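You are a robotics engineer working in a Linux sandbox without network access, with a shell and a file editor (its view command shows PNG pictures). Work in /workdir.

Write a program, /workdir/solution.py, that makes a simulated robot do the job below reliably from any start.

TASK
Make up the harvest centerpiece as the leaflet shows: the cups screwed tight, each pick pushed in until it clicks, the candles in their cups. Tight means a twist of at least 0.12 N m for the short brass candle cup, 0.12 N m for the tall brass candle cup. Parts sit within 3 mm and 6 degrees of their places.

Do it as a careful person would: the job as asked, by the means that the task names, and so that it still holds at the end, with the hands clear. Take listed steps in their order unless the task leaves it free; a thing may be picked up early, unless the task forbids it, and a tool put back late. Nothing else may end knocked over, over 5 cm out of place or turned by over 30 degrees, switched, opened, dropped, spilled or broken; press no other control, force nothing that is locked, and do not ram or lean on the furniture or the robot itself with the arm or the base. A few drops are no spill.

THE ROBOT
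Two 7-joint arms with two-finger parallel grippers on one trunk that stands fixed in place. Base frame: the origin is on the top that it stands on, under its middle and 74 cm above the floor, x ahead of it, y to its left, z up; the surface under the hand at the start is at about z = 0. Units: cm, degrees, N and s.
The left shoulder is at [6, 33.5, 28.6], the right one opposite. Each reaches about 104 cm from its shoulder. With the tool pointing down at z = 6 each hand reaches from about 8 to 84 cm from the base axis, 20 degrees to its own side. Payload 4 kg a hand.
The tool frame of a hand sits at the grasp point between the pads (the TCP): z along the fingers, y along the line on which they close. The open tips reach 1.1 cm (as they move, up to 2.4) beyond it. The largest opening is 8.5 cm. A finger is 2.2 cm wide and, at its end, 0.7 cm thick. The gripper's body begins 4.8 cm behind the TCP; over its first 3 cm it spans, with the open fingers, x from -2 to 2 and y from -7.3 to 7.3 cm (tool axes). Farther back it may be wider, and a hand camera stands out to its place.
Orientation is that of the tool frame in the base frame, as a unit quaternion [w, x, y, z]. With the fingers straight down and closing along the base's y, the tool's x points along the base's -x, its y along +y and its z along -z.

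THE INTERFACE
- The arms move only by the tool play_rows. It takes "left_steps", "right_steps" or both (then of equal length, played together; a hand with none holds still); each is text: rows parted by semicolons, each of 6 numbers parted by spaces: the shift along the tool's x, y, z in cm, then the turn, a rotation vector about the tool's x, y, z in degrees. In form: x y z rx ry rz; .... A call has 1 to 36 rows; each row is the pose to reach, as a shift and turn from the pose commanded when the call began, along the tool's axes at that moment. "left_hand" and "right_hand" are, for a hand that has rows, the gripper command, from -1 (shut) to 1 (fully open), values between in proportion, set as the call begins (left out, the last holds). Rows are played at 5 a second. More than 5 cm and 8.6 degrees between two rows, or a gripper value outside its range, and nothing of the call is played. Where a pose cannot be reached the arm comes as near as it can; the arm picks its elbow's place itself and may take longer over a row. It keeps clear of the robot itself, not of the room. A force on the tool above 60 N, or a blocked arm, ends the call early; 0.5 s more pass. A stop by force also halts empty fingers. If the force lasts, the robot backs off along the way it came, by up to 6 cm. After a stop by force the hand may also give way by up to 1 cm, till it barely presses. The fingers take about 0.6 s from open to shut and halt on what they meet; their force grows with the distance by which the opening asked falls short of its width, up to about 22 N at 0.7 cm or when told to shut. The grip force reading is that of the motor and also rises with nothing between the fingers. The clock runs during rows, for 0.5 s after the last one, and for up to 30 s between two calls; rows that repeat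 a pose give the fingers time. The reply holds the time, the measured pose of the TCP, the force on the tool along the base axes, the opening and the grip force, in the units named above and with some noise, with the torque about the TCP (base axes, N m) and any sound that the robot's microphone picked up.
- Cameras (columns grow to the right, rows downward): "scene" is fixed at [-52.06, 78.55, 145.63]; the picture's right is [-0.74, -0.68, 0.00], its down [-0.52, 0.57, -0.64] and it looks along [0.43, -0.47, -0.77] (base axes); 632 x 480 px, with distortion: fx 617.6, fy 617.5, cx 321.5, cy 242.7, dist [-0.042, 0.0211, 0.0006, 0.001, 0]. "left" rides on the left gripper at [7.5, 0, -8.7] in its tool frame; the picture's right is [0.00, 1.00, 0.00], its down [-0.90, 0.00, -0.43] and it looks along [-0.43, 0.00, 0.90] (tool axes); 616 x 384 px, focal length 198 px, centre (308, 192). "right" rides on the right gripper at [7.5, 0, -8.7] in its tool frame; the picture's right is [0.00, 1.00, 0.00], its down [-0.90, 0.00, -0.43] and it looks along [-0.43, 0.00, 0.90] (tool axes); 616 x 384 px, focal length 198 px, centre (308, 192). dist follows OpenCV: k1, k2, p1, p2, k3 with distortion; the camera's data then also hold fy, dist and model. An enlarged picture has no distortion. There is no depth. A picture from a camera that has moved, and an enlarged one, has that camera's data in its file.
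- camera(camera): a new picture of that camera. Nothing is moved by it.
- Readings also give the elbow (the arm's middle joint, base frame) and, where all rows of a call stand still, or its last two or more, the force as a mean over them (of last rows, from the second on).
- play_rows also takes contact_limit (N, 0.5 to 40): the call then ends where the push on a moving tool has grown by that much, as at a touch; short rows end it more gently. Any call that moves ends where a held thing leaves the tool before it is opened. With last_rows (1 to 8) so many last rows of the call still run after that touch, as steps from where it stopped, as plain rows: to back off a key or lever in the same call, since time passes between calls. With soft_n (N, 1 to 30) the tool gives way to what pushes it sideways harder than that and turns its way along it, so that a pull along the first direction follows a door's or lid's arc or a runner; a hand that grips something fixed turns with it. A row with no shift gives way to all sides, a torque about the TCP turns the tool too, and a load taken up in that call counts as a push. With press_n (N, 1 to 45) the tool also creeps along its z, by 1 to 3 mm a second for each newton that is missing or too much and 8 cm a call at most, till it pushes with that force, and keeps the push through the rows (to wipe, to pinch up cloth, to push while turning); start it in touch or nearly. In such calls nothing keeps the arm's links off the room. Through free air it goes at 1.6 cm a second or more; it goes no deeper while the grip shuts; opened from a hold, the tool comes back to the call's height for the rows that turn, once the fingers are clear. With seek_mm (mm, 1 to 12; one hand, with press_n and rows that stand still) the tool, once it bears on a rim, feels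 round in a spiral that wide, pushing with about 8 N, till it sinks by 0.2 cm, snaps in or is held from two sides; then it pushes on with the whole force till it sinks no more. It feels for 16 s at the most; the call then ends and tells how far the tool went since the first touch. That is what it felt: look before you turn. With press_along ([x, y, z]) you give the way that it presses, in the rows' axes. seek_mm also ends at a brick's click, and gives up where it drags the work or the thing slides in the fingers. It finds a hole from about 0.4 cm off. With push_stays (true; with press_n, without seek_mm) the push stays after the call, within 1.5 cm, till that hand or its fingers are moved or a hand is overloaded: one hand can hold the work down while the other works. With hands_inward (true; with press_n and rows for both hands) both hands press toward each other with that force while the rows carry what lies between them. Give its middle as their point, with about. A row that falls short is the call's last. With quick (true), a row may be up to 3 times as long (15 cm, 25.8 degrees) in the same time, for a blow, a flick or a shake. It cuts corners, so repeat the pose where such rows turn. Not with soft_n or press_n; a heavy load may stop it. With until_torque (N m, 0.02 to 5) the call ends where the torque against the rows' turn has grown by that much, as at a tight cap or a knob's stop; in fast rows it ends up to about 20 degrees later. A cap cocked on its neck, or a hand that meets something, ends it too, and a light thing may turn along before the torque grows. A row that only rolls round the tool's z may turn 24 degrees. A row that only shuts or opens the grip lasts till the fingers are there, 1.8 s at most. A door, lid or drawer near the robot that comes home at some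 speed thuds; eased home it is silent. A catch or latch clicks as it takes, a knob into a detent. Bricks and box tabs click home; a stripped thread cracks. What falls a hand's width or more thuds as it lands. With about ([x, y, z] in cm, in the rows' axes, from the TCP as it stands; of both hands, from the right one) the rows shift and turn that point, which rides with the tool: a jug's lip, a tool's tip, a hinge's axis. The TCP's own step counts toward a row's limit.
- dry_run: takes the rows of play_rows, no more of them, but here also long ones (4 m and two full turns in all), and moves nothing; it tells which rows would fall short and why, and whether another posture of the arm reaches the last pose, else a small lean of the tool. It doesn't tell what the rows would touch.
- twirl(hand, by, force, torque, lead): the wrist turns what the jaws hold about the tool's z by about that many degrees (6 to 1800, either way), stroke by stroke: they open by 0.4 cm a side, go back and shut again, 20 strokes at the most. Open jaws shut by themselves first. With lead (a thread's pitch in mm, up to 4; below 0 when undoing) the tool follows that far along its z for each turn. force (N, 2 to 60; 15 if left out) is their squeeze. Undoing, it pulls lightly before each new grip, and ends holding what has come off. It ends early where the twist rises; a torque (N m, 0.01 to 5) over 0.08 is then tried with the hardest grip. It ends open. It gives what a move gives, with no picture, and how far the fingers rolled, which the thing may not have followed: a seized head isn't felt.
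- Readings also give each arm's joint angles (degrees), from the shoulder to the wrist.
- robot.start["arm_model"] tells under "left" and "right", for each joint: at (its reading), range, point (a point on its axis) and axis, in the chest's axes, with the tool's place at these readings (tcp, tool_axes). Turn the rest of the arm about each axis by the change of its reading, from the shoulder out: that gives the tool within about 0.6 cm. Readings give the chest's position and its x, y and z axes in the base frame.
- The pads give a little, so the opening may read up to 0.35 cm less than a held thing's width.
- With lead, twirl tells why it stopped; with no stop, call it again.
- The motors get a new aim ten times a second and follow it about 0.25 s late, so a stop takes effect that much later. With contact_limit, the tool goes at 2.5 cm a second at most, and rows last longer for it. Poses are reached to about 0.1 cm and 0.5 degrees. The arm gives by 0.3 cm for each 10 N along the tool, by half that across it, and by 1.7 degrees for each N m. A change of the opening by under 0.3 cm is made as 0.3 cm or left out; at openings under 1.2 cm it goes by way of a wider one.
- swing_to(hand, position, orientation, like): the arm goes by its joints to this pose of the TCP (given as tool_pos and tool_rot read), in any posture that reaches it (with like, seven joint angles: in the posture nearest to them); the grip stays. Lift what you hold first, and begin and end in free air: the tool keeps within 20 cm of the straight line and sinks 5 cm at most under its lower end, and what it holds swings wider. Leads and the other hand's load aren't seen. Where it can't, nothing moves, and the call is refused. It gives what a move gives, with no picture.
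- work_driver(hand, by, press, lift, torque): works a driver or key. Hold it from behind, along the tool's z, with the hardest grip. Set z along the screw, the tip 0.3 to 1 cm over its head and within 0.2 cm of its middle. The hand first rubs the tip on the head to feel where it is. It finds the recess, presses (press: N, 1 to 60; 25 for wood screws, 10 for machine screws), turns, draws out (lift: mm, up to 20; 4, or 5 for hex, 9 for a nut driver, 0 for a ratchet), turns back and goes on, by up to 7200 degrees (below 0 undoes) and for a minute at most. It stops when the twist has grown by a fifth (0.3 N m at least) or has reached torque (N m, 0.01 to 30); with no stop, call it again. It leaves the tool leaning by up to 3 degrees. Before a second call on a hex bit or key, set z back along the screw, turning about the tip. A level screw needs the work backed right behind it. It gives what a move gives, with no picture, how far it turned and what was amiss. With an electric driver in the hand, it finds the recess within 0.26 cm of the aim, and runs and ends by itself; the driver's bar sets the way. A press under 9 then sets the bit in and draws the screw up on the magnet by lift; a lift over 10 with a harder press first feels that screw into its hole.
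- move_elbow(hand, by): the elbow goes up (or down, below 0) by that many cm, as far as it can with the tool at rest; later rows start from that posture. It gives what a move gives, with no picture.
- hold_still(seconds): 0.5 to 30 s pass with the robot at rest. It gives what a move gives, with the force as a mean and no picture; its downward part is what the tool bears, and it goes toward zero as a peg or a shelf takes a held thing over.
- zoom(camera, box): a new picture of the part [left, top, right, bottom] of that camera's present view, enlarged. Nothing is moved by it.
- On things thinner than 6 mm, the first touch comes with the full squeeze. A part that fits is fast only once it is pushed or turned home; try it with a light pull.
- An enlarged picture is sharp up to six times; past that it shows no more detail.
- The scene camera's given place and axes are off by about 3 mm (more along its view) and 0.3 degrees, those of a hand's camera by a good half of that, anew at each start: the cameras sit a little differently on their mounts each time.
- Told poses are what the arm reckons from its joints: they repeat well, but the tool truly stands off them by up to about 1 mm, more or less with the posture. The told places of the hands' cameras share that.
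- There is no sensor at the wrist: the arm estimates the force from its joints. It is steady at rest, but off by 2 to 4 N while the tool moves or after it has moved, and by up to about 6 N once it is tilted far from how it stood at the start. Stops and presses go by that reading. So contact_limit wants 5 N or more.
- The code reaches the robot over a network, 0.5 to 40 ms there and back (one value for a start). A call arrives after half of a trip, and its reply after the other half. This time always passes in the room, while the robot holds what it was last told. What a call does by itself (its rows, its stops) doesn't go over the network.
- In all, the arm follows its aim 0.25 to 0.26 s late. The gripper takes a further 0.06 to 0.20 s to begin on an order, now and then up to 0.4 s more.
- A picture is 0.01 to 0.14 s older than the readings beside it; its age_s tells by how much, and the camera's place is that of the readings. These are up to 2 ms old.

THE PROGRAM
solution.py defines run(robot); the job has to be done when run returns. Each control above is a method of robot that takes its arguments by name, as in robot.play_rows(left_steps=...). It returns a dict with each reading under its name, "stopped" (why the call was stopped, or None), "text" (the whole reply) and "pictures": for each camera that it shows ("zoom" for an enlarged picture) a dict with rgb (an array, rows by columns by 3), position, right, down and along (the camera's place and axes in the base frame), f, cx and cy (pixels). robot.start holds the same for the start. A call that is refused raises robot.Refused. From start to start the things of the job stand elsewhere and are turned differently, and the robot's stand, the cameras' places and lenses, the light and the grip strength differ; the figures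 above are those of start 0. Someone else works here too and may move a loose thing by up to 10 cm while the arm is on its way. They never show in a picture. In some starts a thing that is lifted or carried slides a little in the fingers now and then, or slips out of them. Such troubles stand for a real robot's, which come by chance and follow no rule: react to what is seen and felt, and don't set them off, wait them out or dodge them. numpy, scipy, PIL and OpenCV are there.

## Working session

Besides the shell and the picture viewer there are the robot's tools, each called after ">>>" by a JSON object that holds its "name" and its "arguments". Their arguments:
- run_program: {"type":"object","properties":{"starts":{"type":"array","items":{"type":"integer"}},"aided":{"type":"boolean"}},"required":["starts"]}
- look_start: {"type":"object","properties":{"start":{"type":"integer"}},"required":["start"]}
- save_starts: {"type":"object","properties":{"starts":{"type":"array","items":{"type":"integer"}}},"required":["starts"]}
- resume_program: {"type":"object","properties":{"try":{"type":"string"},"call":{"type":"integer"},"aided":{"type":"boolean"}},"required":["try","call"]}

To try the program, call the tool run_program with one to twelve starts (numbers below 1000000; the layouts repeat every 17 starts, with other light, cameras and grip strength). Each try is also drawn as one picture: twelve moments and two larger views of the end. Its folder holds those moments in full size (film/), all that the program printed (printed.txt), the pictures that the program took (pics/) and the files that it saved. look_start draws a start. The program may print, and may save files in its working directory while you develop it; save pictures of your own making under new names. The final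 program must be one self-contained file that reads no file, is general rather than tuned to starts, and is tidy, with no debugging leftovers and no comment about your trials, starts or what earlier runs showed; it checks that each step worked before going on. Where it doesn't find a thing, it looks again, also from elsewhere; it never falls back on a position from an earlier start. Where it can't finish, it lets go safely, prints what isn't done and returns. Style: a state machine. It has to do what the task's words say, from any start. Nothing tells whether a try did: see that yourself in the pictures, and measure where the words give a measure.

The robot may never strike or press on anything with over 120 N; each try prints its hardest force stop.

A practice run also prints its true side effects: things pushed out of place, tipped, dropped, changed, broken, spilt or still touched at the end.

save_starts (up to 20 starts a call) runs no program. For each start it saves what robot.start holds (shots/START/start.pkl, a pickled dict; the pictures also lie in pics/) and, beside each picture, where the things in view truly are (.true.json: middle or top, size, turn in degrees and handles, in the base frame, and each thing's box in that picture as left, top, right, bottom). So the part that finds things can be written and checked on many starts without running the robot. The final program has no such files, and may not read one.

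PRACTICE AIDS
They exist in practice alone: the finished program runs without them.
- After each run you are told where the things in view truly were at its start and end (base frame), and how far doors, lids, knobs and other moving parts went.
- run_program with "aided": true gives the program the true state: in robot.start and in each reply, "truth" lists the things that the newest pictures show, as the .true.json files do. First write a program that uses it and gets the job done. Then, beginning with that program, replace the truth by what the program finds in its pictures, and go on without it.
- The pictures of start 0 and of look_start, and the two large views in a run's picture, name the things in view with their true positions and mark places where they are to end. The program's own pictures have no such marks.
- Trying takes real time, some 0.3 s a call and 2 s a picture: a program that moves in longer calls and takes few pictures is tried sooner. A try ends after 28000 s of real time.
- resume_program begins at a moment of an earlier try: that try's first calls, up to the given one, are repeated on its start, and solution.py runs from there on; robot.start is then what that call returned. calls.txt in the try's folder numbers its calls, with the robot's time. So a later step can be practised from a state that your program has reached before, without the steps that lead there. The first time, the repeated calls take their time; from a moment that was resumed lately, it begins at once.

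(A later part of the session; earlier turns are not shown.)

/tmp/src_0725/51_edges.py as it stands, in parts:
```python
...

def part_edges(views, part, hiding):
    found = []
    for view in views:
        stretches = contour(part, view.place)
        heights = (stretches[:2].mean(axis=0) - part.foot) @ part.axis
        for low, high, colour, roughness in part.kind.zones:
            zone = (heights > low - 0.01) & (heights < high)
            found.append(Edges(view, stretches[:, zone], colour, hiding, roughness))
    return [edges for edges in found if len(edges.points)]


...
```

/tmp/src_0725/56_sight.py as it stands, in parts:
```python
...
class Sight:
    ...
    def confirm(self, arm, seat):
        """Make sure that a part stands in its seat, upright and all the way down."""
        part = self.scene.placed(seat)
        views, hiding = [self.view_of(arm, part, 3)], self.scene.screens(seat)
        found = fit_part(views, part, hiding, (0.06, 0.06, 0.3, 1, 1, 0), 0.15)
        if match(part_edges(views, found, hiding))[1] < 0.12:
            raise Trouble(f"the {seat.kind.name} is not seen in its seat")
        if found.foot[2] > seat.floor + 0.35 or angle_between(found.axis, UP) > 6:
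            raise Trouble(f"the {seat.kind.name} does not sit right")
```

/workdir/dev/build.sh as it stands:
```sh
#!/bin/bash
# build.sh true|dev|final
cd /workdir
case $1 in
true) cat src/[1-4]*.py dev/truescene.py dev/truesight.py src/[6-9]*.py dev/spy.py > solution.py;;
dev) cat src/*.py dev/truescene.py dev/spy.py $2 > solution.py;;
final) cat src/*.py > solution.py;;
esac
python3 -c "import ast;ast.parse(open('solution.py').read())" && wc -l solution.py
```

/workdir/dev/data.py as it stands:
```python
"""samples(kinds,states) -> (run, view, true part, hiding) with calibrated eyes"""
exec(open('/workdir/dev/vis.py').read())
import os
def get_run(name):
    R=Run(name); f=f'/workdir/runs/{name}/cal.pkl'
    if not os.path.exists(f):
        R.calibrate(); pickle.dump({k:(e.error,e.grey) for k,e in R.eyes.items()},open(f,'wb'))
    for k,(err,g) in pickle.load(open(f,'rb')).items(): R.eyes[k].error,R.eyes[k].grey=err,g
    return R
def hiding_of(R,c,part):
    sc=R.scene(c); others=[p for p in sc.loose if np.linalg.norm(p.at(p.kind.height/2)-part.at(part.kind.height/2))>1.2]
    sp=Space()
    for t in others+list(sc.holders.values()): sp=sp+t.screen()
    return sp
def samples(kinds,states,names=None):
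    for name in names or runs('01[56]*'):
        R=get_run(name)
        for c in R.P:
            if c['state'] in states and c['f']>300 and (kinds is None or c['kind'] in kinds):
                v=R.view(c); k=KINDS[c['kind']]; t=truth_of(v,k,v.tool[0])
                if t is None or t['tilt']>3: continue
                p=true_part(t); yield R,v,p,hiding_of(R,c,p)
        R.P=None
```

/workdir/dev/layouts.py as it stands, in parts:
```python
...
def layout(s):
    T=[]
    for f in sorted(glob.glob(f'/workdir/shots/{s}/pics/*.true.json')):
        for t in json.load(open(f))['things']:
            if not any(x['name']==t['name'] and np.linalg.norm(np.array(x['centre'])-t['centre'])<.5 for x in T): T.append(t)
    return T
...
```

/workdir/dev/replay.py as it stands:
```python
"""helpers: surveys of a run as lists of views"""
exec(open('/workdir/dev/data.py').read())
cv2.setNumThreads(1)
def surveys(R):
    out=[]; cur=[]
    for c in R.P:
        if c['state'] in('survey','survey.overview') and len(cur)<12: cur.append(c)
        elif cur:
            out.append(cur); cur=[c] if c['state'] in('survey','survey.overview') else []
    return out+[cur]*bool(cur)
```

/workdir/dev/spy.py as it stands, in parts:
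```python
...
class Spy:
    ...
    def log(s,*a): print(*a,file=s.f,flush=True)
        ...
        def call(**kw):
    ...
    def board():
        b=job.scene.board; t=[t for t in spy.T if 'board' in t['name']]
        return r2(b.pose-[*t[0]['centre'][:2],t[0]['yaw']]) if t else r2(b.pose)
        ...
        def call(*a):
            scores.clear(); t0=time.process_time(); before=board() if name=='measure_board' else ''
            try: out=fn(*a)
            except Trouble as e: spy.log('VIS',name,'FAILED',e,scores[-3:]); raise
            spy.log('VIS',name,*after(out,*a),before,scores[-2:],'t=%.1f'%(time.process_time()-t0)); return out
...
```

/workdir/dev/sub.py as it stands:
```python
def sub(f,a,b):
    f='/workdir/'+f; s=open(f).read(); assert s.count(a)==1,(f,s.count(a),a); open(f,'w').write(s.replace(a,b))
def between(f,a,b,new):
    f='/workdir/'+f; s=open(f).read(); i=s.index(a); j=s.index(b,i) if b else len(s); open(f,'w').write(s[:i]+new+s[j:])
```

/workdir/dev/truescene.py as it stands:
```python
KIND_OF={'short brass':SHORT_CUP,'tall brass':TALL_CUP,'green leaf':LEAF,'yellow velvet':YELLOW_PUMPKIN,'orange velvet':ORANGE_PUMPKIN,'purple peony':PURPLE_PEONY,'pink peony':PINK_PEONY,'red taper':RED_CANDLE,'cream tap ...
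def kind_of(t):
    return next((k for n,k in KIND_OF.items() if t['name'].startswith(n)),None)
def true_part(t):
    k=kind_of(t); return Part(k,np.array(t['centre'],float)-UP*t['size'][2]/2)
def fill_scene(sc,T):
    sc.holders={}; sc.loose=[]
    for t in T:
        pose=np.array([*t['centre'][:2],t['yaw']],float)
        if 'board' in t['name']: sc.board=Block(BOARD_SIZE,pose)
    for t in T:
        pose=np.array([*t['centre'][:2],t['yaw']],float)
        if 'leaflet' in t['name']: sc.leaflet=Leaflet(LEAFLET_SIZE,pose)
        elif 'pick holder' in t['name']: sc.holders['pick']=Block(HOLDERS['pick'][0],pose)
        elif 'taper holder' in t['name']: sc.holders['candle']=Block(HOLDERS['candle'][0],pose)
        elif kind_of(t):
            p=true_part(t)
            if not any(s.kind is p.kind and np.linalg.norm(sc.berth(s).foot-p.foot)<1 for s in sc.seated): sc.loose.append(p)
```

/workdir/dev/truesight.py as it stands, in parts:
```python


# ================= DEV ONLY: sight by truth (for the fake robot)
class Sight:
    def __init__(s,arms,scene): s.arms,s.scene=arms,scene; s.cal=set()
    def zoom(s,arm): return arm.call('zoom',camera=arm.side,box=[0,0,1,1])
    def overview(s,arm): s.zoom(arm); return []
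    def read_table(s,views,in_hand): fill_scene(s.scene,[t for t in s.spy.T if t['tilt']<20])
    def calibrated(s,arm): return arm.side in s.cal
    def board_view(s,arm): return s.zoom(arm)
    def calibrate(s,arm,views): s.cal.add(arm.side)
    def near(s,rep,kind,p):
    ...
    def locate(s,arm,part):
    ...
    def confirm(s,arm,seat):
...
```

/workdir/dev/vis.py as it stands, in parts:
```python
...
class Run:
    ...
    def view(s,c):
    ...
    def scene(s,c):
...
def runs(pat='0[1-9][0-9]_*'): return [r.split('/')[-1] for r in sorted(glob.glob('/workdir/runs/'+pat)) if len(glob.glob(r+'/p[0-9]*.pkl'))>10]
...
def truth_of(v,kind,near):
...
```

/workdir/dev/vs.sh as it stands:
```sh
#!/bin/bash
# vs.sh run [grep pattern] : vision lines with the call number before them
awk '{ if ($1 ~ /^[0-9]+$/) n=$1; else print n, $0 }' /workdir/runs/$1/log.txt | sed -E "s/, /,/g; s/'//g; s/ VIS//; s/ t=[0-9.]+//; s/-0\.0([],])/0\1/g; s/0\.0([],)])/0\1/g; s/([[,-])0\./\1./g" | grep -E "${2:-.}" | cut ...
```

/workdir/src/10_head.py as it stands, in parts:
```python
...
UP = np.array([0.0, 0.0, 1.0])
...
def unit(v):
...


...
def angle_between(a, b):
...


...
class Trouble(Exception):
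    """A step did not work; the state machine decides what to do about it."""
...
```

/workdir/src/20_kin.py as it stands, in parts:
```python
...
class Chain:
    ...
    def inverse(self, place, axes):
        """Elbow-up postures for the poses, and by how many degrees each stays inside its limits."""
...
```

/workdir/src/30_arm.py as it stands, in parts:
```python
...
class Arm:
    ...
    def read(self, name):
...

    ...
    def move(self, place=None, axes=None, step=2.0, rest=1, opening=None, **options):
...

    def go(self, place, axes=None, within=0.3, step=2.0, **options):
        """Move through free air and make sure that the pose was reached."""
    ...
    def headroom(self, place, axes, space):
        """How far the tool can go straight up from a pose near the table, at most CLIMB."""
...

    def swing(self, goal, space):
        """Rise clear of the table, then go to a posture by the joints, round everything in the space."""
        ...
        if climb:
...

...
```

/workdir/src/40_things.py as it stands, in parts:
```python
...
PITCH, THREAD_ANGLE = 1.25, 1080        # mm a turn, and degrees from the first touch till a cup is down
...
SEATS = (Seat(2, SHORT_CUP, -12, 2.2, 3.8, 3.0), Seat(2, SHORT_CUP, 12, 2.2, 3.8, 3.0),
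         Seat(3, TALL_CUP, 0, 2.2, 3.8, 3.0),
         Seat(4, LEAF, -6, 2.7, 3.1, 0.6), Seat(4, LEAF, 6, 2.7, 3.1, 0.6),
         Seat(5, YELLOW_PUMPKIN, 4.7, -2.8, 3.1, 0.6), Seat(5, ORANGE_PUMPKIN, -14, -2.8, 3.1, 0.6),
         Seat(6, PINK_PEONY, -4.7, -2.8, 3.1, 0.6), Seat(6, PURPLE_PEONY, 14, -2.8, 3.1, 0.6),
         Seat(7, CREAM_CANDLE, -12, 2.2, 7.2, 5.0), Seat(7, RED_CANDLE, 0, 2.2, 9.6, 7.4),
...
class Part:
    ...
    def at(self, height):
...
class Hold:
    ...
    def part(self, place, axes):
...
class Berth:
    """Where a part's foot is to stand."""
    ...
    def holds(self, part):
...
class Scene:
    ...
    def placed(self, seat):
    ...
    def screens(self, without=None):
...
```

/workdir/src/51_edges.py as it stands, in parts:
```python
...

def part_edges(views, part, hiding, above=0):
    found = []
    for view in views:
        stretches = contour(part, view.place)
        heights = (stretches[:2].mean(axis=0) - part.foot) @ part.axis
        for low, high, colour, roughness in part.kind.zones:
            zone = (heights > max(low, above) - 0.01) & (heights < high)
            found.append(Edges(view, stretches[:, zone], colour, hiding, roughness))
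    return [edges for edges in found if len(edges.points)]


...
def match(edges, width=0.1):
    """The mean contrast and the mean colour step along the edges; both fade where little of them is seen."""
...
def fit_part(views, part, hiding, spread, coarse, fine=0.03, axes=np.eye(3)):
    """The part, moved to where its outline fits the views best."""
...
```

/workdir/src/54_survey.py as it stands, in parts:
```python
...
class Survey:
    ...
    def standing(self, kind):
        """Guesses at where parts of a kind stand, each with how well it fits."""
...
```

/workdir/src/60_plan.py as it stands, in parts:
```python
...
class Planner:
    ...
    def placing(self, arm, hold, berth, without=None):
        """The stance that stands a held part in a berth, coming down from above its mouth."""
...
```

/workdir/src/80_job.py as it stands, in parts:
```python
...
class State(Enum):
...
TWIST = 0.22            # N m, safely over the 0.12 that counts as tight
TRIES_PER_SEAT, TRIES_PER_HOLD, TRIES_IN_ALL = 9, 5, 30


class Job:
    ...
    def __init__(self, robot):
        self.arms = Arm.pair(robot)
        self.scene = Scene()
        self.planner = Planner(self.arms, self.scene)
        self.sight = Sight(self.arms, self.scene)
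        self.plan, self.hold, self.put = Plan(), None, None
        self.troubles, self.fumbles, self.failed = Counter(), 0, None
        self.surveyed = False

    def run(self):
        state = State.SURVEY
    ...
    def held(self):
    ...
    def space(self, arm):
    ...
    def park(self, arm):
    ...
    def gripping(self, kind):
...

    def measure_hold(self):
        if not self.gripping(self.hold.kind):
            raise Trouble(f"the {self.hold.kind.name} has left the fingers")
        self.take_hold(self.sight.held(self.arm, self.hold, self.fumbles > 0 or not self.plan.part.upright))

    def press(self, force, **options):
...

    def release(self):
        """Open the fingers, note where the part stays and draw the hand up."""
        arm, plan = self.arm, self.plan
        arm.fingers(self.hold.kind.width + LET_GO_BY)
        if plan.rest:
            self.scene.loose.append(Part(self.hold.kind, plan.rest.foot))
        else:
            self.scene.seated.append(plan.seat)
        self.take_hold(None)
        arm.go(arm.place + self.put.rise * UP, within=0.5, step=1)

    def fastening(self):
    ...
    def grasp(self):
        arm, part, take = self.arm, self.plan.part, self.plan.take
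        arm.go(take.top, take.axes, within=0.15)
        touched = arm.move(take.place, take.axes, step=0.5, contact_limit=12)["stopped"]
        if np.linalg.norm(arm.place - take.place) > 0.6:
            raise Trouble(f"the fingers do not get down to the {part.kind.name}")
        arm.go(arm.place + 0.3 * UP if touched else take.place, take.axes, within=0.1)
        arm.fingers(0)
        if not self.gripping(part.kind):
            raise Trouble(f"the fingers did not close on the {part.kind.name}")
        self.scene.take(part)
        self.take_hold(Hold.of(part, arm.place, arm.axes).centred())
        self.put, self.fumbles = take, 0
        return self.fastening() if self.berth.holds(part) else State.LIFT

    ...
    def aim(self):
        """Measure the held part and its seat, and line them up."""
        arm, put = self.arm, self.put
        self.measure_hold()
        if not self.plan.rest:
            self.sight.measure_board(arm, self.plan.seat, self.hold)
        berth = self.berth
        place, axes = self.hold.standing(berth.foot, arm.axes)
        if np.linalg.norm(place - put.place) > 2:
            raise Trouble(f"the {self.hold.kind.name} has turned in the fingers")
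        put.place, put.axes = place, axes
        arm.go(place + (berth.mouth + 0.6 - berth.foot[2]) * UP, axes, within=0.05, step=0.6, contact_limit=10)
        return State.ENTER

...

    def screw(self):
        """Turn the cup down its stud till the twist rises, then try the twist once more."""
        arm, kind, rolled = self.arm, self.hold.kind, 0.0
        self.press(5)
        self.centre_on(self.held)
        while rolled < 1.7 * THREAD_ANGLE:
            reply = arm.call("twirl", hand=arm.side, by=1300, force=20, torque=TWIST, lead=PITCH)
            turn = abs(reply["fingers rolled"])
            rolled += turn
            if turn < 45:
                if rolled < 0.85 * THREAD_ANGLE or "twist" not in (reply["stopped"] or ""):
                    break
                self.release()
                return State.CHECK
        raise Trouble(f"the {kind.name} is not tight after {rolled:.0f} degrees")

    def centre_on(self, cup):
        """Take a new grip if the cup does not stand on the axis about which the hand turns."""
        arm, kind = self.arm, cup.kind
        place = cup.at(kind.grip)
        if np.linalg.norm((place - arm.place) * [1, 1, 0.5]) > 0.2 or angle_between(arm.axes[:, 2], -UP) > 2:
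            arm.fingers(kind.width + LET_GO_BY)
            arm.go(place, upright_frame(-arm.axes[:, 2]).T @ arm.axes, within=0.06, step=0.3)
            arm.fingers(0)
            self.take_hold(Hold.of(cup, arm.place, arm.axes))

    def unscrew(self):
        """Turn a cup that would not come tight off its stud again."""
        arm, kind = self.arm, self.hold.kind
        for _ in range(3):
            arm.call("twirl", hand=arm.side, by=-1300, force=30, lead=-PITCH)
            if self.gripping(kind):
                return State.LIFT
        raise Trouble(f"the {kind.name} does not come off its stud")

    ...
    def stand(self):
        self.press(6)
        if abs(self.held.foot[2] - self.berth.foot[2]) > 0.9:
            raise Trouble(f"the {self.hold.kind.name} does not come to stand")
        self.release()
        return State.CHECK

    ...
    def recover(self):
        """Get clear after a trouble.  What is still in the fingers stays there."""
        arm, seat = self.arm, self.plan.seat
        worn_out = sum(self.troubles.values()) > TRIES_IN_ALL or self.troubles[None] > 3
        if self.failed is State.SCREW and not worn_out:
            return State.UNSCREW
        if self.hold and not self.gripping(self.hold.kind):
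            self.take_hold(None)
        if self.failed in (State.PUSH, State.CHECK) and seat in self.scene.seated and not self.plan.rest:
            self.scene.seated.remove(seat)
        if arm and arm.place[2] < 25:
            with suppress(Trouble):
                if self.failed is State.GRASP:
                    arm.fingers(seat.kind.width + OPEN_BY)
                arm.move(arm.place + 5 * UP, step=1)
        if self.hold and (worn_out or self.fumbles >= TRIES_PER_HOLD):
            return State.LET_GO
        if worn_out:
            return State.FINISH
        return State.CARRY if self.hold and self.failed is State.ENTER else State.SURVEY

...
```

```bash
cd /workdir; cp -r src /tmp/src_1020; cat > /tmp/ed.py <<'EOF'
exec(open('/workdir/dev/sub.py').read())
J='src/80_job.py'
sub(J,'''TRIES_PER_SEAT,''','''# Where to tap for a hole, in steps across the fingers and along the line on which they close.
TAPS = np.array([(0, 0), (1, 0), (-1, 0), (0.5, 0.87), (-0.5, -0.87), (-0.5, 0.87), (0.5, -0.87), (2, 0), (-2, 0)])
TAP_STEP = {"cup": 0.3, "pick": 0.45, "candle": 0.3}
TRIES_PER_SEAT,''') if False else None
sub(J,'''TRIES_PER_SEAT, TRIES_PER_HOLD, TRIES_IN_ALL = 9, 5, 30
''','''# Where to tap for a hole, in steps across the fingers and along the line on which they close.
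TAPS = np.array([(0, 0), (1, 0), (-1, 0), (0.5, 0.87), (-0.5, -0.87), (-0.5, 0.87), (0.5, -0.87), (2, 0), (-2, 0)])
TAP_STEP = {"cup": 0.3, "pick": 0.45, "candle": 0.3}
TRIES_PER_SEAT, TRIES_PER_HOLD, TRIES_IN_ALL = 9, 5, 30
''')
between(J,'''        berth = self.berth
        place, axes = self.hold.standing''','''    def screw(self):''','''        place, axes = self.hold.standing(self.berth.foot, arm.axes)
        if np.linalg.norm(place - put.place) > 2:
            raise Trouble(f"the {self.hold.kind.name} has turned in the fingers")
        put.place, put.axes = place, axes
        return State.ENTER

    def enter(self):
        """Lower the part through the mouth; where it stops on the rim, tap round for the hole."""
        arm, berth, put, kind = self.arm, self.berth, self.put, self.hold.kind
        across = unit(np.cross(put.axes[:, 1], UP))
        if not any(self.tap(aim) for aim in put.place + TAP_STEP[kind.family] * TAPS @ [across, np.cross(UP, across)]):
            raise Trouble(f"the {kind.name} does not go in")
        off_axis = np.linalg.norm((arm.place - berth.foot)[:2]) > 0.2 or angle_between(arm.axes[:, 2], -UP) > 2
        if berth.threaded and off_axis:
            # The hand turns about its own axis, so the cup is left on its stud and taken anew.
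            self.plan.rest = Berth(berth.foot + berth.play * UP, berth.mouth)
        return self.fastening()

''')
sub(J,'''    def release(self):''','''    def tap(self, aim):
        """Lower the held part lightly toward a place of the hand and tell whether it got through the mouth."""
        arm, berth, axes = self.arm, self.berth, self.put.axes
        arm.go(aim + (berth.mouth + 0.6 - berth.foot[2]) * UP, axes, within=0.05, step=0.6, contact_limit=10)
        for _ in range(2):
            arm.move(aim + (berth.play - 0.15) * UP, axes, step=0.3, contact_limit=7)
            self.check_grip()
            if self.held.foot[2] < (berth.mouth + berth.foot[2] + berth.play) / 2:
                return True
        arm.move(arm.place + 0.6 * UP)
        return False

    def release(self):''')
sub(J,'''    def measure_hold(self):
        if not self.gripping(self.hold.kind):
            raise Trouble(f"the {self.hold.kind.name} has left the fingers")
''','''    def check_grip(self):
        if not self.gripping(self.hold.kind):
            raise Trouble(f"the {self.hold.kind.name} has left the fingers")

    def measure_hold(self):
        self.check_grip()
''')
sub(J,'''        self.centre_on(self.held)
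''','')
between(J,'    def centre_on(self, cup):','    def unscrew(self):','')
sub(J,'''        if abs(self.held.foot[2] - self.berth.foot[2]) > 0.9:''','''        if not -0.9 < self.held.foot[2] - self.berth.foot[2] < 0.55:''')
sub(J,'''self.hold and self.failed is State.ENTER else''','''self.hold and self.failed in (State.ENTER, State.STAND) else''')
EOF
python3 /tmp/ed.py; cat > /tmp/e2.py <<'EOF'
exec(open('/workdir/dev/replay.py').read())
for name in runs('018*'):
    R=get_run(name); out=[]
    for c in R.P:
        if c['state']=='check.confirm.view_of':
            v=R.view(c); seat=SEATS[c['seat']]; sc=R.scene(c); sc.seated=[SEATS[i] for i in c['seated']]; fill_scene(sc,c['all']); part=sc.placed(seat); hiding=sc.screens(seat)
            t=truth_of(v,seat.kind,part.at(seat.kind.height/2))
            found=fit_part([v],part,hiding,(0.06,0.06,0.3,1,1,0),0.15)
            m=match(part_edges([v],found,hiding)); m2=match(part_edges([v],found,hiding,0.6*seat.kind.height))
            out.append('%s t%s all %.2f top %.2f %.2f dz %.2f a %.0f'%(seat.kind.name[:6],t and t['tilt'],m[1],m2[0],m2[1],found.foot[2]-seat.floor,angle_between(found.axis,UP)))
    print(name); print(' | '.join(out)); R.P=None
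EOF
OMP_NUM_THREADS=1 timeout 500 python3 /tmp/e2.py
```

```text
018_start0
short  t0 all 0.54 top 0.49 0.54 dz 0.13 a 2 | short  t0 all 0.58 top 0.52 0.66 dz 0.08 a 1 | tall c t0 all 0.44 top 0.46 0.43 dz 0.12 a 1 | leaf p t0 all 0.47 top 0.64 0.46 dz 0.03 a 0 | orange t0 all 0.48 top 0.45 0.42 dz 0.01 a 0 | yellow t0 all 0.54 top 0.54 0.54 dz -0.06 a 0 | pink p t0 all 0.61 top 0.61 0.61 dz 0.04 a 0 | purple t0 all 0.66 top 0.70 0.66 dz 0.06 a 0 | cream  t0 all 0.67 top 0.43 0.64 dz -0.04 a 1 | cream  t8 all 0.66 top 0.66 0.61 dz -0.84 a 0 | red ca t0 all 0.71 top 0.69 0.78 dz -0.26 a 0
018_start21
short  t0 all 0.53 top 0.51 0.60 dz 0.10 a 2 | short  t0 all 0.51 top 0.47 0.53 dz 0.12 a 1 | tall c t0 all 0.42 top 0.40 0.42 dz 0.23 a 1 | leaf p t0 all 0.51 top 0.66 0.47 dz 0.07 a 0 | leaf p t0 all 0.37 top 0.64 0.43 dz 0.05 a 0 | orange t0 all 0.45 top 0.57 0.42 dz 0.08 a 0 | yellow t0 all 0.59 top 0.55 0.58 dz -0.04 a 0 | purple t0 all 0.61 top 0.70 0.65 dz 0.06 a 0 | pink p t0 all 0.54 top 0.58 0.57 dz 0.13 a 0 | cream  t0 all 0.65 top 0.47 0.62 dz -0.15 a 0 | red ca t0 all 0.52 top 0.67 0.66 dz -0.09 a 0 | cream  t0 all 0.56 top 0.45 0.63 dz -0.11 a 0
018_start25
short  t0 all 0.57 top 0.45 0.58 dz 0.17 a 2 | short  t0 all 0.45 top 0.46 0.49 dz 0.16 a 1 | tall c t0 all 0.53 top 0.53 0.55 dz 0.12 a 1 | leaf p t0 all 0.49 top 0.54 0.45 dz 0.02 a 0 | leaf p t0 all 0.50 top 0.66 0.54 dz 0.01 a 0 | yellow t0 all 0.53 top 0.56 0.52 dz -0.05 a 0 | orange t0 all 0.50 top 0.64 0.47 dz -0.12 a 0 | purple t0 all 0.63 top 0.70 0.63 dz 0.06 a 0 | pink p t0 all 0.49 top 0.68 0.53 dz 0.02 a 0 | cream  t0 all 0.62 top 0.45 0.60 dz -0.16 a 0 | cream  t0 all 0.65 top 0.39 0.60 dz -0.25 a 0 | red ca t0 all 0.72 top 0.71 0.80 dz -0.22 a 0
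018_start26
short  t0 all 0.58 top 0.48 0.60 dz 0.16 a 2 | short  t0 all 0.54 top 0.48 0.58 dz 0.12 a 2 | tall c t0 all 0.43 top 0.41 0.42 dz 0.19 a 1 | leaf p t0 all 0.48 top 0.65 0.42 dz -0.00 a 0 | leaf p t0 all 0.40 top 0.64 0.44 dz -0.09 a 0 | yellow t0 all 0.54 top 0.56 0.51 dz -0.11 a 0 | orange t0 all 0.50 top 0.64 0.50 dz -0.07 a 0 | purple t0 all 0.57 top 0.61 0.63 dz -0.01 a 0 | pink p t0 all 0.44 top 0.59 0.49 dz -0.12 a 0 | cream  t0 all 0.65 top 0.47 0.62 dz -0.19 a 0 | red ca t0 all 0.52 top 0.56 0.67 dz -0.12 a 0 | cream  t0 all 0.58 top 0.43 0.66 dz -0.20 a 1
```

```bash
cd /workdir; cat > /tmp/ed.py <<'EOF'
exec(open('/workdir/dev/sub.py').read())
J='src/80_job.py'
sub('src/56_sight.py','''        if found.foot[2] > seat.floor + 0.35 or angle_between(found.axis, UP) > 6:''','''        if not -0.55 < found.foot[2] - seat.floor < 0.35 or angle_between(found.axis, UP) > 6:''')
sub('src/56_sight.py','''found, hiding))[1] < 0.12:''','''found, hiding))[1] < 0.2:''')
sub(J,'''        self.put, self.fumbles = take, 0
        return self.fastening() if self.berth.holds(part) else State.LIFT''','''        half_in = self.berth.holds(part)
        self.put, self.fumbles, self.doubtful = take, 0, half_in or not part.upright
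        return self.fastening() if half_in and self.berth.play else State.LIFT''')
sub(J,'''self.hold, self.fumbles > 0 or not self.plan.part.upright))''','''self.hold, self.doubtful or self.fumbles > 0))''')
sub(J,'''        self.surveyed = False

    def run''','''        self.surveyed = self.doubtful = False

    def run''')
sub('src/51_edges.py','def part_edges(views, part, hiding, above=0):','def part_edges(views, part, hiding):')
sub('src/51_edges.py','(heights > max(low, above) - 0.01)','(heights > low - 0.01)')
EOF
python3 /tmp/ed.py
cat > dev/meddle.py <<'EOF'

# DEV: deliberate troubles.  PLANS: start -> list of (what, kind name, nth time, argument)
import os,re
def meddle(spy,job):
    m=re.search(r'start(\d+)',os.getcwd()); key=int(m.group(1)) if m else None
    if key not in PLANS:
        b=[t for t in spy.T if 'board' in t['name']][0]['centre']; key=min(PLANS,key=lambda n:np.linalg.norm(np.array(BOARDS[n%17])-b[:2]))
    todo=[list(p) for p in PLANS[key]]; spy.log('MEDDLE plan',key,os.getcwd(),todo)
    def due(what):
        k=job.plan.seat.kind.name if job.plan.seat else ''
        for p in todo:
            if p[0]==what and p[1] in k and p[2]>0:
                p[2]-=1
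                if p[2]==0: spy.log('MEDDLE',p); return p[3]
    def drop():
        arm=job.arm; arm.move(opening=job.hold.kind.width+1.2,rest=5); arm.move(opening=0,rest=6); raise Trouble('MEDDLE: the thing left the tool')
    def before(name,fn):
        plain=getattr(job,name)
        def state(): return fn() or plain()
        setattr(job,name,state)
    def carry():
        if due('droplift') is not None: drop()
        share=due('dropcarry')
        if share is not None:
            arm=job.arm; put=job.planner.placing(arm,job.hold,job.berth); job.park(arm.other)
            q=arm.chain.inverse(put.top+6*UP,put.axes)[0][0]; arm.go(arm.place+arm.headroom(arm.place,arm.axes,job.space(arm))*UP,within=1)
            arm.swing(arm.joints+share*(q-arm.joints),job.space(arm)); drop()
    before('carry',carry)
    def aim():
        if due('dropaim') is not None: drop()
        d=due('board')
        if d is not None: job.scene.board.pose=job.scene.board.pose+d
    before('aim',aim)
    def enter():
        d=due('offset')
        if d is not None:
            across=unit(np.cross(job.put.axes[:,1],UP)); d=d[0]*across+d[1]*np.cross(UP,across); job.put.place=job.put.place+d
            job.hold.foot=job.hold.foot-job.put.axes.T@d
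        if due('letgo') is not None: job.fumbles=9; raise Trouble('MEDDLE: will not go in')
        if due('regrip') is not None: job.fumbles=2; raise Trouble('MEDDLE: will not go in')
    before('enter',enter)
    def click():
        if due('noclick') is not None: job.press(4); job.release(); return State.PUSH
        if due('halfin') is not None: job.press(4); job.release(); return State.CHECK
    before('click',click)
    def screw():
        by=due('unscrew')
        if by is not None:
            job.press(5); job.arm.call('twirl',hand=job.arm.side,by=by,force=20,torque=TWIST,lead=PITCH); raise Trouble('MEDDLE: not tight')
    before('screw',screw)
EOF
python3 - <<'EOF'
import sys; sys.path.insert(0,'/workdir/dev')
from layouts import layout
B=[[t for t in layout(n) if 'board' in t['name']][0]['centre'][:2] for n in range(17)]
open('/workdir/dev/meddle.py','a').write('BOARDS=%s\n'%B)
for n in range(17): print(n,[(t['name'][:5],[round(x) for x in t['centre'][:2]]) for t in layout(n) if any(k in t['name'] for k in('board','holder','cup'))])
EOF
export OMP_NUM_THREADS=1; timeout 500 python3 dev/fake.py 0 3 7
```

```text
0 [('cente', [22, -2]), ('short', [2, -21]), ('tall ', [22, -32]), ('short', [17, -25]), ('pick ', [30, 32]), ('taper', [31, -30])]
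1 [('cente', [24, 19]), ('short', [5, 8]), ('tall ', [2, -16]), ('short', [9, -6]), ('taper', [26, -10]), ('pick ', [25, 52])]
2 [('cente', [21, 20]), ('short', [15, -1]), ('tall ', [6, -12]), ('short', [16, -13]), ('pick ', [21, 52]), ('taper', [24, -10])]
3 [('cente', [16, 9]), ('short', [5, -14]), ('tall ', [8, -20]), ('short', [13, -22]), ('pick ', [24, 43]), ('taper', [27, -22])]
4 [('cente', [23, 20]), ('short', [10, -2]), ('tall ', [8, -18]), ('short', [5, -11]), ('pick ', [25, 49]), ('taper', [24, -15])]
5 [('cente', [19, 23]), ('short', [14, 0]), ('tall ', [20, -22]), ('short', [5, -11]), ('pick ', [28, 52]), ('taper', [27, -14])]
6 [('cente', [20, 19]), ('short', [10, 4]), ('tall ', [5, -6]), ('short', [17, -12]), ('taper', [27, -9]), ('pick ', [23, 50])]
7 [('cente', [23, 22]), ('short', [11, 6]), ('tall ', [7, -20]), ('short', [7, -11]), ('pick ', [27, 52]), ('taper', [20, -11])]
8 [('cente', [24, 15]), ('short', [16, -9]), ('tall ', [21, -13]), ('short', [6, -10]), ('pick ', [26, 48]), ('taper', [31, -18])]
9 [('cente', [23, 18]), ('short', [11, 7]), ('tall ', [4, -9]), ('short', [12, -12]), ('taper', [23, -14]), ('pick ', [27, 52])]
10 [('cente', [16, -1]), ('short', [10, -22]), ('tall ', [15, -41]), ('short', [22, -30]), ('taper', [33, -23]), ('pick ', [26, 32])]
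11 [('cente', [22, 23]), ('short', [20, -9]), ('tall ', [6, -11]), ('short', [1, -10]), ('taper', [31, -12]), ('pick ', [17, 54])]
12 [('cente', [24, 22]), ('short', [12, -3]), ('tall ', [20, -11]), ('taper', [32, -8]), ('pick ', [17, 53])]
13 [('cente', [22, 22]), ('short', [5, 8]), ('tall ', [14, -20]), ('short', [11, -4]), ('pick ', [17, 52]), ('taper', [25, -6])]
14 [('cente', [24, 21]), ('short', [10, 5]), ('tall ', [6, -8]), ('short', [21, -11]), ('pick ', [22, 52]), ('taper', [31, -13])]
15 [('cente', [23, 19]), ('short', [20, -8]), ('tall ', [7, -8]), ('short', [14, -15]), ('taper', [28, -11]), ('pick ', [29, 52])]
16 [('cente', [24, 20]), ('short', [9, -4]), ('tall ', [22, -9]), ('short', [25, -16]), ('pick ', [32, 50]), ('taper', [34, -10])]
start 0 the centerpiece is done
calls 317 cpu 18 troubles 0
  sim time 882
start 3 the centerpiece is done
calls 350 cpu 22 troubles 0
  sim time 944
start 7 the centerpiece is done
calls 366 cpu 21 troubles 0
  sim time 947
```

```bash
cd /workdir; cat > /tmp/plans.py <<'EOF'
PLANS={27:[('dropcarry','short',1,0.5),('droplift','leaf',1,1),('dropaim','yellow',1,1),('dropcarry','cream',1,0.6)],
28:[('droplift','tall',1,1),('dropcarry','pink',1,0.5),('droplift','red',1,1),('dropcarry','leaf',2,0.6)],
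29:[('offset','short',1,(0.55,0)),('unscrew','tall',1,400),('offset','leaf',1,(0.85,0)),('noclick','yellow',1,1),('halfin','purple',1,1),('offset','cream',1,(-0.45,0.1)),('offset','orange',1,(0.1,0.6)),('regrip','pink',1,1)],
32:[('board','short',2,[4,5,8]),('regrip','tall',1,1),('noclick','leaf',1,1),('letgo','orange',1,1),('dropaim','cream',1,1),('regrip','red',1,1)]}
EOF
cat dev/meddle.py /tmp/plans.py > /tmp/m.py; dev/build.sh dev /tmp/m.py
```

```text
1928 solution.py
```

>>> {"name": "run_program", "arguments": {"starts": [27,28,29,32], "aided": true}}

```text
start 27: the program ran to its end; ended at 2958 s after 1072 calls; force stops 0; side effects: none; picture: runs/019_start27/film.png
truly, at the start (base frame, cm): centerpiece board middle [16.5, -0.7, 1.9], turned -86.0 degrees; cream taper candle middle [32.7, -22.9, 7.4], turned -120.0 degrees; red taper candle middle [29.9, -27.8, 7.4], turned -120.0 degrees; cream taper candle middle [35.5, -18.0, 7.4], turned -120.0 degrees; short brass candle cup middle [9.8, -22.5, 2.1], turned -89.0 degrees; tall brass candle cup middle [14.8, -40.8, 3.3], turned -123.0 degrees; short brass candle cup middle [21.9, -30.0, 2.1], turned -90.0 degrees; orange velvet pumpkin pick middle [27.2, 28.4, 4.3], turned -67.0 degrees; pink peony pick middle [18.3, 32.0, 4.0], turned -67.0 degrees; yellow velvet pumpkin pick middle [24.6, 34.6, 4.3], turned -67.0 degrees; purple peony pick middle [20.9, 25.8, 4.0], turned -67.0 degrees; green leaf pick middle [30.8, 37.3, 5.2], turned -67.0 degrees; green leaf pick middle [33.4, 31.0, 5.2], turned -67.0 degrees; centerpiece leaflet middle [51.7, -5.5, 13.3], turned -87.0 degrees; pick holder middle [25.9, 31.5, 1.4], turned -67.0 degrees; taper holder middle [32.7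, -22.9, 1.3], turned -120.0 degrees
truly, at the end (base frame, cm): centerpiece board middle [16.5, -0.9, 1.9], turned -86.0 degrees; cream taper candle middle [32.7, -22.9, 7.4], turned -120.0 degrees; red taper candle middle [29.9, -27.8, 7.4], turned -120.0 degrees; cream taper candle middle [28.8, -21.9, 0.9], turned 154.0 degrees; short brass candle cup middle [17.7, 11.3, 5.1], turned -77.0 degrees; tall brass candle cup middle [18.7, -0.7, 6.3], turned -120.0 degrees; short brass candle cup middle [19.6, -12.7, 5.1], turned -101.0 degrees; orange velvet pumpkin pick middle [12.6, 12.9, 4.5], turned -68.0 degrees; pink peony pick middle [13.3, 3.6, 4.2], turned -57.0 degrees; yellow velvet pumpkin pick middle [14.0, -5.8, 4.5], turned -39.0 degrees; purple peony pick middle [14.8, -15.0, 4.2], turned 9.0 degrees; green leaf pick middle [19.6, -6.6, 5.4], turned -156.0 degrees; green leaf pick middle [18.7, 5.3, 5.4], turned 72.0 degrees
MEDDLE: the thing left the tool
MEDDLE: the thing left the tool
MEDDLE: the thing left the tool
MEDDLE: the thing left the tool
no cream candle is seen within reach
no cream candle is seen within reach
no cream candle is seen within reach
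no cream candle is seen within reach
no cream candle is seen within reach
no cream candle is seen within reach
no cream candle is seen within reach
no cream candle is seen within reach
no cream candle is seen within reach
no red candle is seen within reach
no red candle is seen within reach
no red candle is seen within reach
no red candle is seen within reach
no red candle is seen within reach
no red candle is seen within reach
no red candle is seen within reach
no red candle is seen within reach
no red candle is seen within reach
no cream candle is seen within reach
no cream candle is seen within reach
no cream candle is seen within reach
no cream candle is seen within reach
no cream candle is seen within reach
no cream candle is seen within reach
no cream candle is seen within reach
no cream candle is seen within reach
not done: cream candle, red candle, cream candle
calls 1072 cpu 878 troubles 30

start 28: the program ran to its end; ended at 1900 s after 781 calls; force stops 0; side effects: none; picture: runs/019_start28/film.png
truly, at the start (base frame, cm): centerpiece board middle [22.0, 23.4, 1.9], turned -93.0 degrees; cream taper candle middle [30.8, -12.4, 7.4], turned -81.0 degrees; red taper candle middle [31.7, -17.9, 7.4], turned -81.0 degrees; cream taper candle middle [30.0, -6.8, 7.4], turned -81.0 degrees; short brass candle cup middle [19.9, -9.1, 2.1], turned -126.0 degrees; short brass candle cup middle [0.6, -10.0, 2.1], turned -83.0 degrees; orange velvet pumpkin pick middle [15.6, 50.2, 4.3], turned -106.0 degrees; pink peony pick middle [11.0, 58.7, 4.0], turned -106.0 degrees; yellow velvet pumpkin pick middle [17.5, 56.8, 4.3], turned -106.0 degrees; purple peony pick middle [9.1, 52.2, 4.0], turned -106.0 degrees; green leaf pick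 middle [24.1, 54.8, 5.2], turned -106.0 degrees; green leaf pick middle [22.1, 48.3, 5.2], turned -106.0 degrees; centerpiece leaflet middle [48.6, 10.3, 13.3], turned -87.0 degrees; taper holder middle [30.8, -12.4, 1.3], turned -81.0 degrees; pick holder middle [16.6, 53.5, 1.4], turned -106.0 degrees
truly, at the end (base frame, cm): centerpiece board middle [22.1, 23.4, 1.9], turned -94.0 degrees; cream taper candle middle [25.1, 35.2, 12.4], turned 49.0 degrees; red taper candle middle [24.3, 23.2, 14.8], turned -23.0 degrees; cream taper candle middle [23.6, 11.3, 12.4], turned -62.0 degrees; short brass candle cup middle [23.5, 11.3, 5.1], turned -73.0 degrees; tall brass candle cup middle [24.3, 23.3, 6.3], turned -100.0 degrees; short brass candle cup middle [25.0, 35.2, 5.1], turned 47.0 degrees; orange velvet pumpkin pick middle [20.2, 37.6, 4.5], turned -65.0 degrees; pink peony pick middle [58.4, 73.9, 2.1], turned 20.0 degrees; yellow velvet pumpkin pick middle [19.0, 18.9, 4.5], turned -136.0 degrees; purple peony pick middle [18.4, 9.6, 4.2], turned 163.0 degrees; green leaf pick middle [24.4, 17.2, 5.4], turned 144.0 degrees; green leaf pick middle [25.2, 29.2, 5.4], turned 119.0 degrees
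MEDDLE: the thing left the tool
MEDDLE: the thing left the tool
MEDDLE: the thing left the tool
no pink peony is seen within reach
no pink peony is seen within reach
no pink peony is seen within reach
no pink peony is seen within reach
no pink peony is seen within reach
no pink peony is seen within reach
no pink peony is seen within reach
no pink peony is seen within reach
MEDDLE: the thing left the tool
not done: pink peony
calls 781 cpu 272 troubles 12

start 29: the program ran to its end; ended at 1289 s after 516 calls; force stops 0; side effects: none; picture: runs/019_start29/film.png
truly, at the start (base frame, cm): centerpiece board middle [24.0, 21.6, 1.9], turned -95.0 degrees; cream taper candle middle [31.7, -8.4, 7.4], turned -60.0 degrees; red taper candle middle [34.6, -13.2, 7.4], turned -60.0 degrees; cream taper candle middle [28.9, -3.6, 7.4], turned -60.0 degrees; short brass candle cup middle [11.8, -3.2, 2.1], turned -60.0 degrees; tall brass candle cup middle [19.6, -11.3, 3.3], turned -108.0 degrees; orange velvet pumpkin pick middle [17.2, 49.4, 4.3], turned -83.0 degrees; pink peony pick middle [9.7, 55.4, 4.0], turned -83.0 degrees; yellow velvet pumpkin pick middle [16.4, 56.2, 4.3], turned -83.0 degrees; purple peony pick middle [10.5, 48.6, 4.0], turned -83.0 degrees; green leaf pick middle [23.2, 57.0, 5.2], turned -83.0 degrees; green leaf pick middle [24.0, 50.2, 5.2], turned -83.0 degrees; taper holder middle [31.7, -8.4, 1.3], turned -60.0 degrees; centerpiece leaflet middle [53.2, 25.4, 13.3], turned -89.0 degrees; pick holder middle [16.8, 52.8, 1.4], turned -83.0 degrees
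truly, at the end (base frame, cm): centerpiece board middle [23.9, 21.7, 1.9], turned -95.0 degrees; cream taper candle middle [27.2, 33.5, 12.4], turned -89.0 degrees; red taper candle middle [26.1, 21.5, 14.8], turned -19.0 degrees; cream taper candle middle [25.0, 9.5, 12.4], turned -50.0 degrees; short brass candle cup middle [27.2, 33.5, 5.1], turned -109.0 degrees; tall brass candle cup middle [26.1, 21.5, 6.3], turned 41.0 degrees; short brass candle cup middle [25.0, 9.6, 5.1], turned -82.0 degrees; orange velvet pumpkin pick middle [22.4, 35.9, 4.5], turned -133.0 degrees; pink peony pick middle [21.6, 26.6, 4.2], turned 168.0 degrees; yellow velvet pumpkin pick middle [20.7, 17.3, 4.5], turned -133.0 degrees; purple peony pick middle [19.9, 8.0, 4.2], turned -153.0 degrees; green leaf pick middle [26.1, 15.5, 5.4], turned 146.0 degrees; green leaf pick middle [27.1, 27.4, 5.4], turned -174.0 degrees
MEDDLE: not tight
MEDDLE: will not go in
the pink peony needs a new grip
the centerpiece is done
calls 516 cpu 74 troubles 3

start 32: the program ran to its end; ended at 1465 s after 594 calls; force stops 0; side effects: none; picture: runs/019_start32/film.png
truly, at the start (base frame, cm): centerpiece board middle [22.8, 18.6, 1.9], turned -90.0 degrees; cream taper candle middle [27.8, -10.8, 7.4], turned -100.0 degrees; red taper candle middle [26.8, -16.3, 7.4], turned -100.0 degrees; cream taper candle middle [28.8, -5.3, 7.4], turned -100.0 degrees; short brass candle cup middle [20.2, -7.6, 2.1], turned -93.0 degrees; tall brass candle cup middle [6.9, -8.2, 3.3], turned -115.0 degrees; short brass candle cup middle [14.0, -15.1, 2.1], turned -110.0 degrees; orange velvet pumpkin pick middle [30.3, 49.0, 4.3], turned -76.0 degrees; pink peony pick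 middle [22.0, 53.9, 4.0], turned -76.0 degrees; yellow velvet pumpkin pick middle [28.6, 55.6, 4.3], turned -76.0 degrees; purple peony pick middle [23.7, 47.4, 4.0], turned -76.0 degrees; green leaf pick middle [35.2, 57.3, 5.2], turned -76.0 degrees; green leaf pick middle [36.9, 50.7, 5.2], turned -76.0 degrees; pick holder middle [29.4, 52.3, 1.4], turned -76.0 degrees; taper holder middle [27.8, -10.8, 1.3], turned -100.0 degrees; centerpiece leaflet middle [52.9, 26.2, 13.3], turned -91.0 degrees
truly, at the end (base frame, cm): centerpiece board middle [22.8, 18.5, 1.9], turned -90.0 degrees; cream taper candle middle [24.9, 30.5, 12.4], turned 159.0 degrees; red taper candle middle [25.0, 18.6, 14.8], turned -141.0 degrees; cream taper candle middle [25.1, 6.5, 12.4], turned -86.0 degrees; short brass candle cup middle [24.9, 30.5, 5.1], turned 109.0 degrees; tall brass candle cup middle [25.0, 18.5, 6.3], turned 6.0 degrees; short brass candle cup middle [25.0, 6.5, 5.1], turned -49.0 degrees; orange velvet pumpkin pick middle [19.9, 32.5, 4.5], turned 104.0 degrees; pink peony pick middle [19.9, 23.2, 4.2], turned -105.0 degrees; yellow velvet pumpkin pick middle [20.0, 13.8, 4.5], turned -136.0 degrees; purple peony pick middle [20.0, 4.5, 4.2], turned 84.0 degrees; green leaf pick middle [25.5, 12.5, 5.4], turned 144.0 degrees; green leaf pick middle [25.4, 24.5, 5.4], turned -176.0 degrees
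the board is no longer where it was
MEDDLE: will not go in
the tall cup needs a new grip
MEDDLE: will not go in
the orange pumpkin was put down on the table
MEDDLE: the thing left the tool
MEDDLE: will not go in
the red candle needs a new grip
the centerpiece is done
calls 594 cpu 146 troubles 8
```

```bash
cd /workdir; dev/vs.sh 019_start27 'TROUBLE|MEDDLE|read_table|FAILED|locate' 330 | awk '!s[substr($0,5,60)]++' | cut -c1-330 | head -50
```

```text
 MEDDLE plan 27 /workdir/runs/019_start27 [[dropcarry,short,1,.5],[droplift,leaf,1,1],[dropaim,yellow,1,1],[dropcarry,cream,1,.6]]
24 read_table [0,.2,.29] 0 [(purple peony,[20.88,25.96,4.0]),(yellow pumpkin,[24.54,34.58,4.25]),(orange pumpkin,[27.16,28.35,4.25]),(pink peony,[18.23,32.06,4.0]),(leaf pick,[33.27,30.96,5.2]),(red candle,[29.58,-28.01,7.4]),(leaf pick,[30.68,37.33,5.2]),(cream candle,[32.5,-22.74,7.4]),(cream candle,[35.26,-17.73,7.4]),(tall c
50 locate short cup ([-.15,.09,0],0,0)  [[.52,.55]]
57 MEDDLE [dropcarry,short,0,.5]
62 TROUBLE MEDDLE: the thing left the tool
85 read_table [-.05,-.13,.29] 0 [(purple peony,[20.9,25.78,4.0]),(yellow pumpkin,[24.59,34.51,4.25]),(orange pumpkin,[27.22,28.28,4.25]),(pink peony,[18.26,32.07,4.0]),(red candle,[29.68,-28.1,7.4]),(leaf pick,[33.32,30.97,5.2]),(tall cup,[14.86,-40.8,3.3]),(cream candle,[32.59,-22.83,7.4]),(leaf pick,[30.8,37.29,5.2]),(cream ca
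91 locate short cup ([-.11,.08,0],0,0)  [[.6,.51]]
116 locate short cup ([.16,.02,0],0,0)  [[.56,.64]]
133 locate short cup ([.1,.1,0],0,0)  [[.58,.63]]
141 locate short cup ([-.03,-.06,0],0,0)  [[.53,.49]]
171 locate tall cup ([.22,.01,0],0,0)  [[.5,.57]]
188 locate tall cup ([.11,.09,0],0,0)  [[.53,.55]]
193 locate tall cup ([.03,.13,0],0,0)  [[.55,.61]]
220 locate leaf pick ([-.13,.08,0],0,0)  [[.55,.46]]
226 MEDDLE [droplift,leaf,0,1]
228 TROUBLE MEDDLE: the thing left the tool
252 read_table [-.06,-.14,.15] 3 [(purple peony,[20.91,25.78,4.0]),(yellow pumpkin,[24.57,34.52,4.25]),(orange pumpkin,[27.26,28.3,4.25]),(pink peony,[18.22,32.11,4.0]),(red candle,[29.7,-28.05,7.4]),(leaf pick,[33.34,30.89,5.2]),(leaf pick,[30.79,37.28,5.2]),(cream candle,[32.6,-22.84,7.4]),(cream candle,[35.43,-17.87,7.4])]  [
257 locate leaf pick ([.04,-.06,0],0,0)  [[.72,.55]]
284 locate leaf pick ([-.05,.06,0],0,0)  [[.7,.56]]
315 locate orange pumpkin ([.07,-.04,-.05],0,0)  [[.53,.47]]
356 locate yellow pumpkin ([.07,-.02,-.05],0,0)  [[.52,.52]]
365 MEDDLE [dropaim,yellow,0,1]
394 read_table [-.03,.13,.25] 6 [(purple peony,[20.96,25.75,4.0]),(pink peony,[18.31,32.0,4.0]),(yellow pumpkin,[14.56,-5.83,5.15]),(red candle,[29.68,-28.14,7.4]),(cream candle,[32.6,-22.84,7.4]),(cream candle,[35.43,-17.86,7.4])]  []
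401 locate yellow pumpkin ([-.41,.25,.55],0,0)  [[.43,.41]]
418 locate purple peony ([.14,.03,0],0,0)  [[.69,.62]]
445 locate pink peony ([.09,-.07,0],0,0)  [[.64,.57]]
472 locate cream candle ([.12,.02,0],0,0)  [[.43,.52]]
478 MEDDLE [dropcarry,cream,0,.6]
505 read_table [-.08,.14,.83] 9 [(red candle,[29.65,-28.09,7.4]),(cream candle,[32.55,-22.82,7.4]),(cream candle,[28.88,-21.91,.83],[-.47,-.88,-.05])]  [[.17,.31],[.18,.33]]
505 TROUBLE no cream candle is seen within reach
528 read_table [-.08,.14,.83] 9 [(red candle,[29.68,-28.1,7.4]),(cream candle,[32.57,-22.86,7.4]),(cream candle,[28.91,-21.91,.93],[-.47,-.88,-.06])]  [[.18,.3],[.18,.3]]
550 read_table [-.08,.14,.83] 9 [(red candle,[29.67,-28.33,7.4]),(cream candle,[32.57,-23.04,7.4]),(cream candle,[28.86,-21.92,.84],[-.47,-.88,-.05])]  [[.29,.21],[.31,.49]]
572 read_table [-.08,.14,.83] 9 [(red candle,[29.7,-28.19,7.4]),(cream candle,[32.6,-22.8,7.4]),(cream candle,[28.81,-21.98,.64],[-.47,-.88,-.05])]  [[.45,.39],[.45,.52]]
592 read_table [-.08,.14,.83] 9 [(cream candle,[32.5,-22.99,7.4]),(red candle,[29.53,-28.16,7.4]),(cream candle,[28.82,-21.98,.73],[-.47,-.88,-.04])]  [[.17,.29],[.17,.29]]
615 read_table [-.08,.14,.83] 9 [(cream candle,[32.6,-22.84,7.4]),(red candle,[29.79,-27.99,7.4]),(cream candle,[28.88,-21.97,.67],[-.47,-.88,-.04])]  [[.2,.3],[.24,.4]]
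636 read_table [-.08,.14,.83] 9 [(red candle,[29.66,-27.75,7.4]),(cream candle,[32.6,-22.74,7.4]),(cream candle,[28.77,-21.93,.79],[-.48,-.88,-.05])]  [[.21,.25],[.23,.29]]
658 read_table [-.08,.14,.83] 9 [(red candle,[29.86,-28.24,7.4]),(cream candle,[32.72,-23.11,7.4]),(cream candle,[28.88,-21.98,.62],[-.47,-.88,-.04])]  [[.25,.3],[.25,.33]]
682 read_table [-.08,.14,.83] 9 [(red candle,[29.76,-27.71,7.4]),(cream candle,[32.63,-22.78,7.4]),(cream candle,[28.86,-21.96,.84],[-.47,-.88,-.04])]  [[.21,.33],[.22,.33]]
702 read_table [-.08,.14,.83] 9 [(cream candle,[32.59,-22.94,7.4]),(red candle,[29.71,-28.05,7.4]),(cream candle,[28.82,-22.03,.62],[-.47,-.88,-.05])]  [[.29,.39],[.29,.4]]
702 TROUBLE no red candle is seen within reach
724 read_table [-.08,.14,.83] 9 [(red candle,[29.69,-28.09,7.4]),(cream candle,[32.55,-22.86,7.4]),(cream candle,[28.89,-21.91,.87],[-.47,-.88,-.06])]  [[.18,.31],[.18,.33]]
746 read_table [-.08,.14,.83] 9 [(red candle,[29.66,-28.37,7.4]),(cream candle,[32.57,-23.07,7.4]),(cream candle,[28.84,-21.93,.77],[-.47,-.88,-.05])]  [[.28,.21],[.3,.46]]
769 read_table [-.08,.14,.83] 9 [(red candle,[29.71,-28.18,7.4]),(cream candle,[32.59,-22.81,7.4]),(cream candle,[28.83,-21.98,.71],[-.47,-.88,-.05])]  [[.45,.38],[.45,.52]]
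789 read_table [-.08,.14,.83] 9 [(cream candle,[32.51,-22.96,7.4]),(red candle,[29.56,-28.16,7.4]),(cream candle,[28.82,-22.01,.75],[-.47,-.88,-.05])]  [[.17,.29],[.18,.29]]
812 read_table [-.08,.14,.83] 9 [(cream candle,[32.59,-22.85,7.4]),(red candle,[29.77,-28.02,7.4]),(cream candle,[28.86,-21.96,.65],[-.47,-.88,-.04])]  [[.21,.31],[.23,.39]]
833 read_table [-.08,.14,.83] 9 [(red candle,[29.67,-27.72,7.4]),(cream candle,[32.62,-22.73,7.4]),(cream candle,[28.82,-21.9,.83],[-.48,-.88,-.05])]  [[.25,.33],[.25,.34]]
855 read_table [-.08,.14,.83] 9 [(red candle,[29.83,-28.38,7.4]),(cream candle,[32.72,-23.31,7.4]),(cream candle,[28.86,-22.0,.61],[-.46,-.88,-.05])]  [[.25,.29],[.25,.33]]
878 read_table [-.08,.14,.83] 9 [(red candle,[29.79,-27.71,7.4]),(cream candle,[32.63,-22.71,7.4]),(cream candle,[28.87,-21.97,.83],[-.47,-.88,-.04])]  [[.19,.3],[.18,.32]]
898 read_table [-.08,.14,.83] 9 [(cream candle,[32.56,-23.01,7.4]),(red candle,[29.68,-28.11,7.4]),(cream candle,[28.82,-22.0,.61],[-.47,-.88,-.05])]  [[.29,.39],[.3,.41]]
919 read_table [-.08,.14,.83] 9 [(red candle,[29.68,-28.33,7.4]),(cream candle,[32.58,-23.06,7.4]),(cream candle,[28.84,-21.92,.84],[-.47,-.88,-.05])]  [[.26,.19],[.38,.39]]
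```

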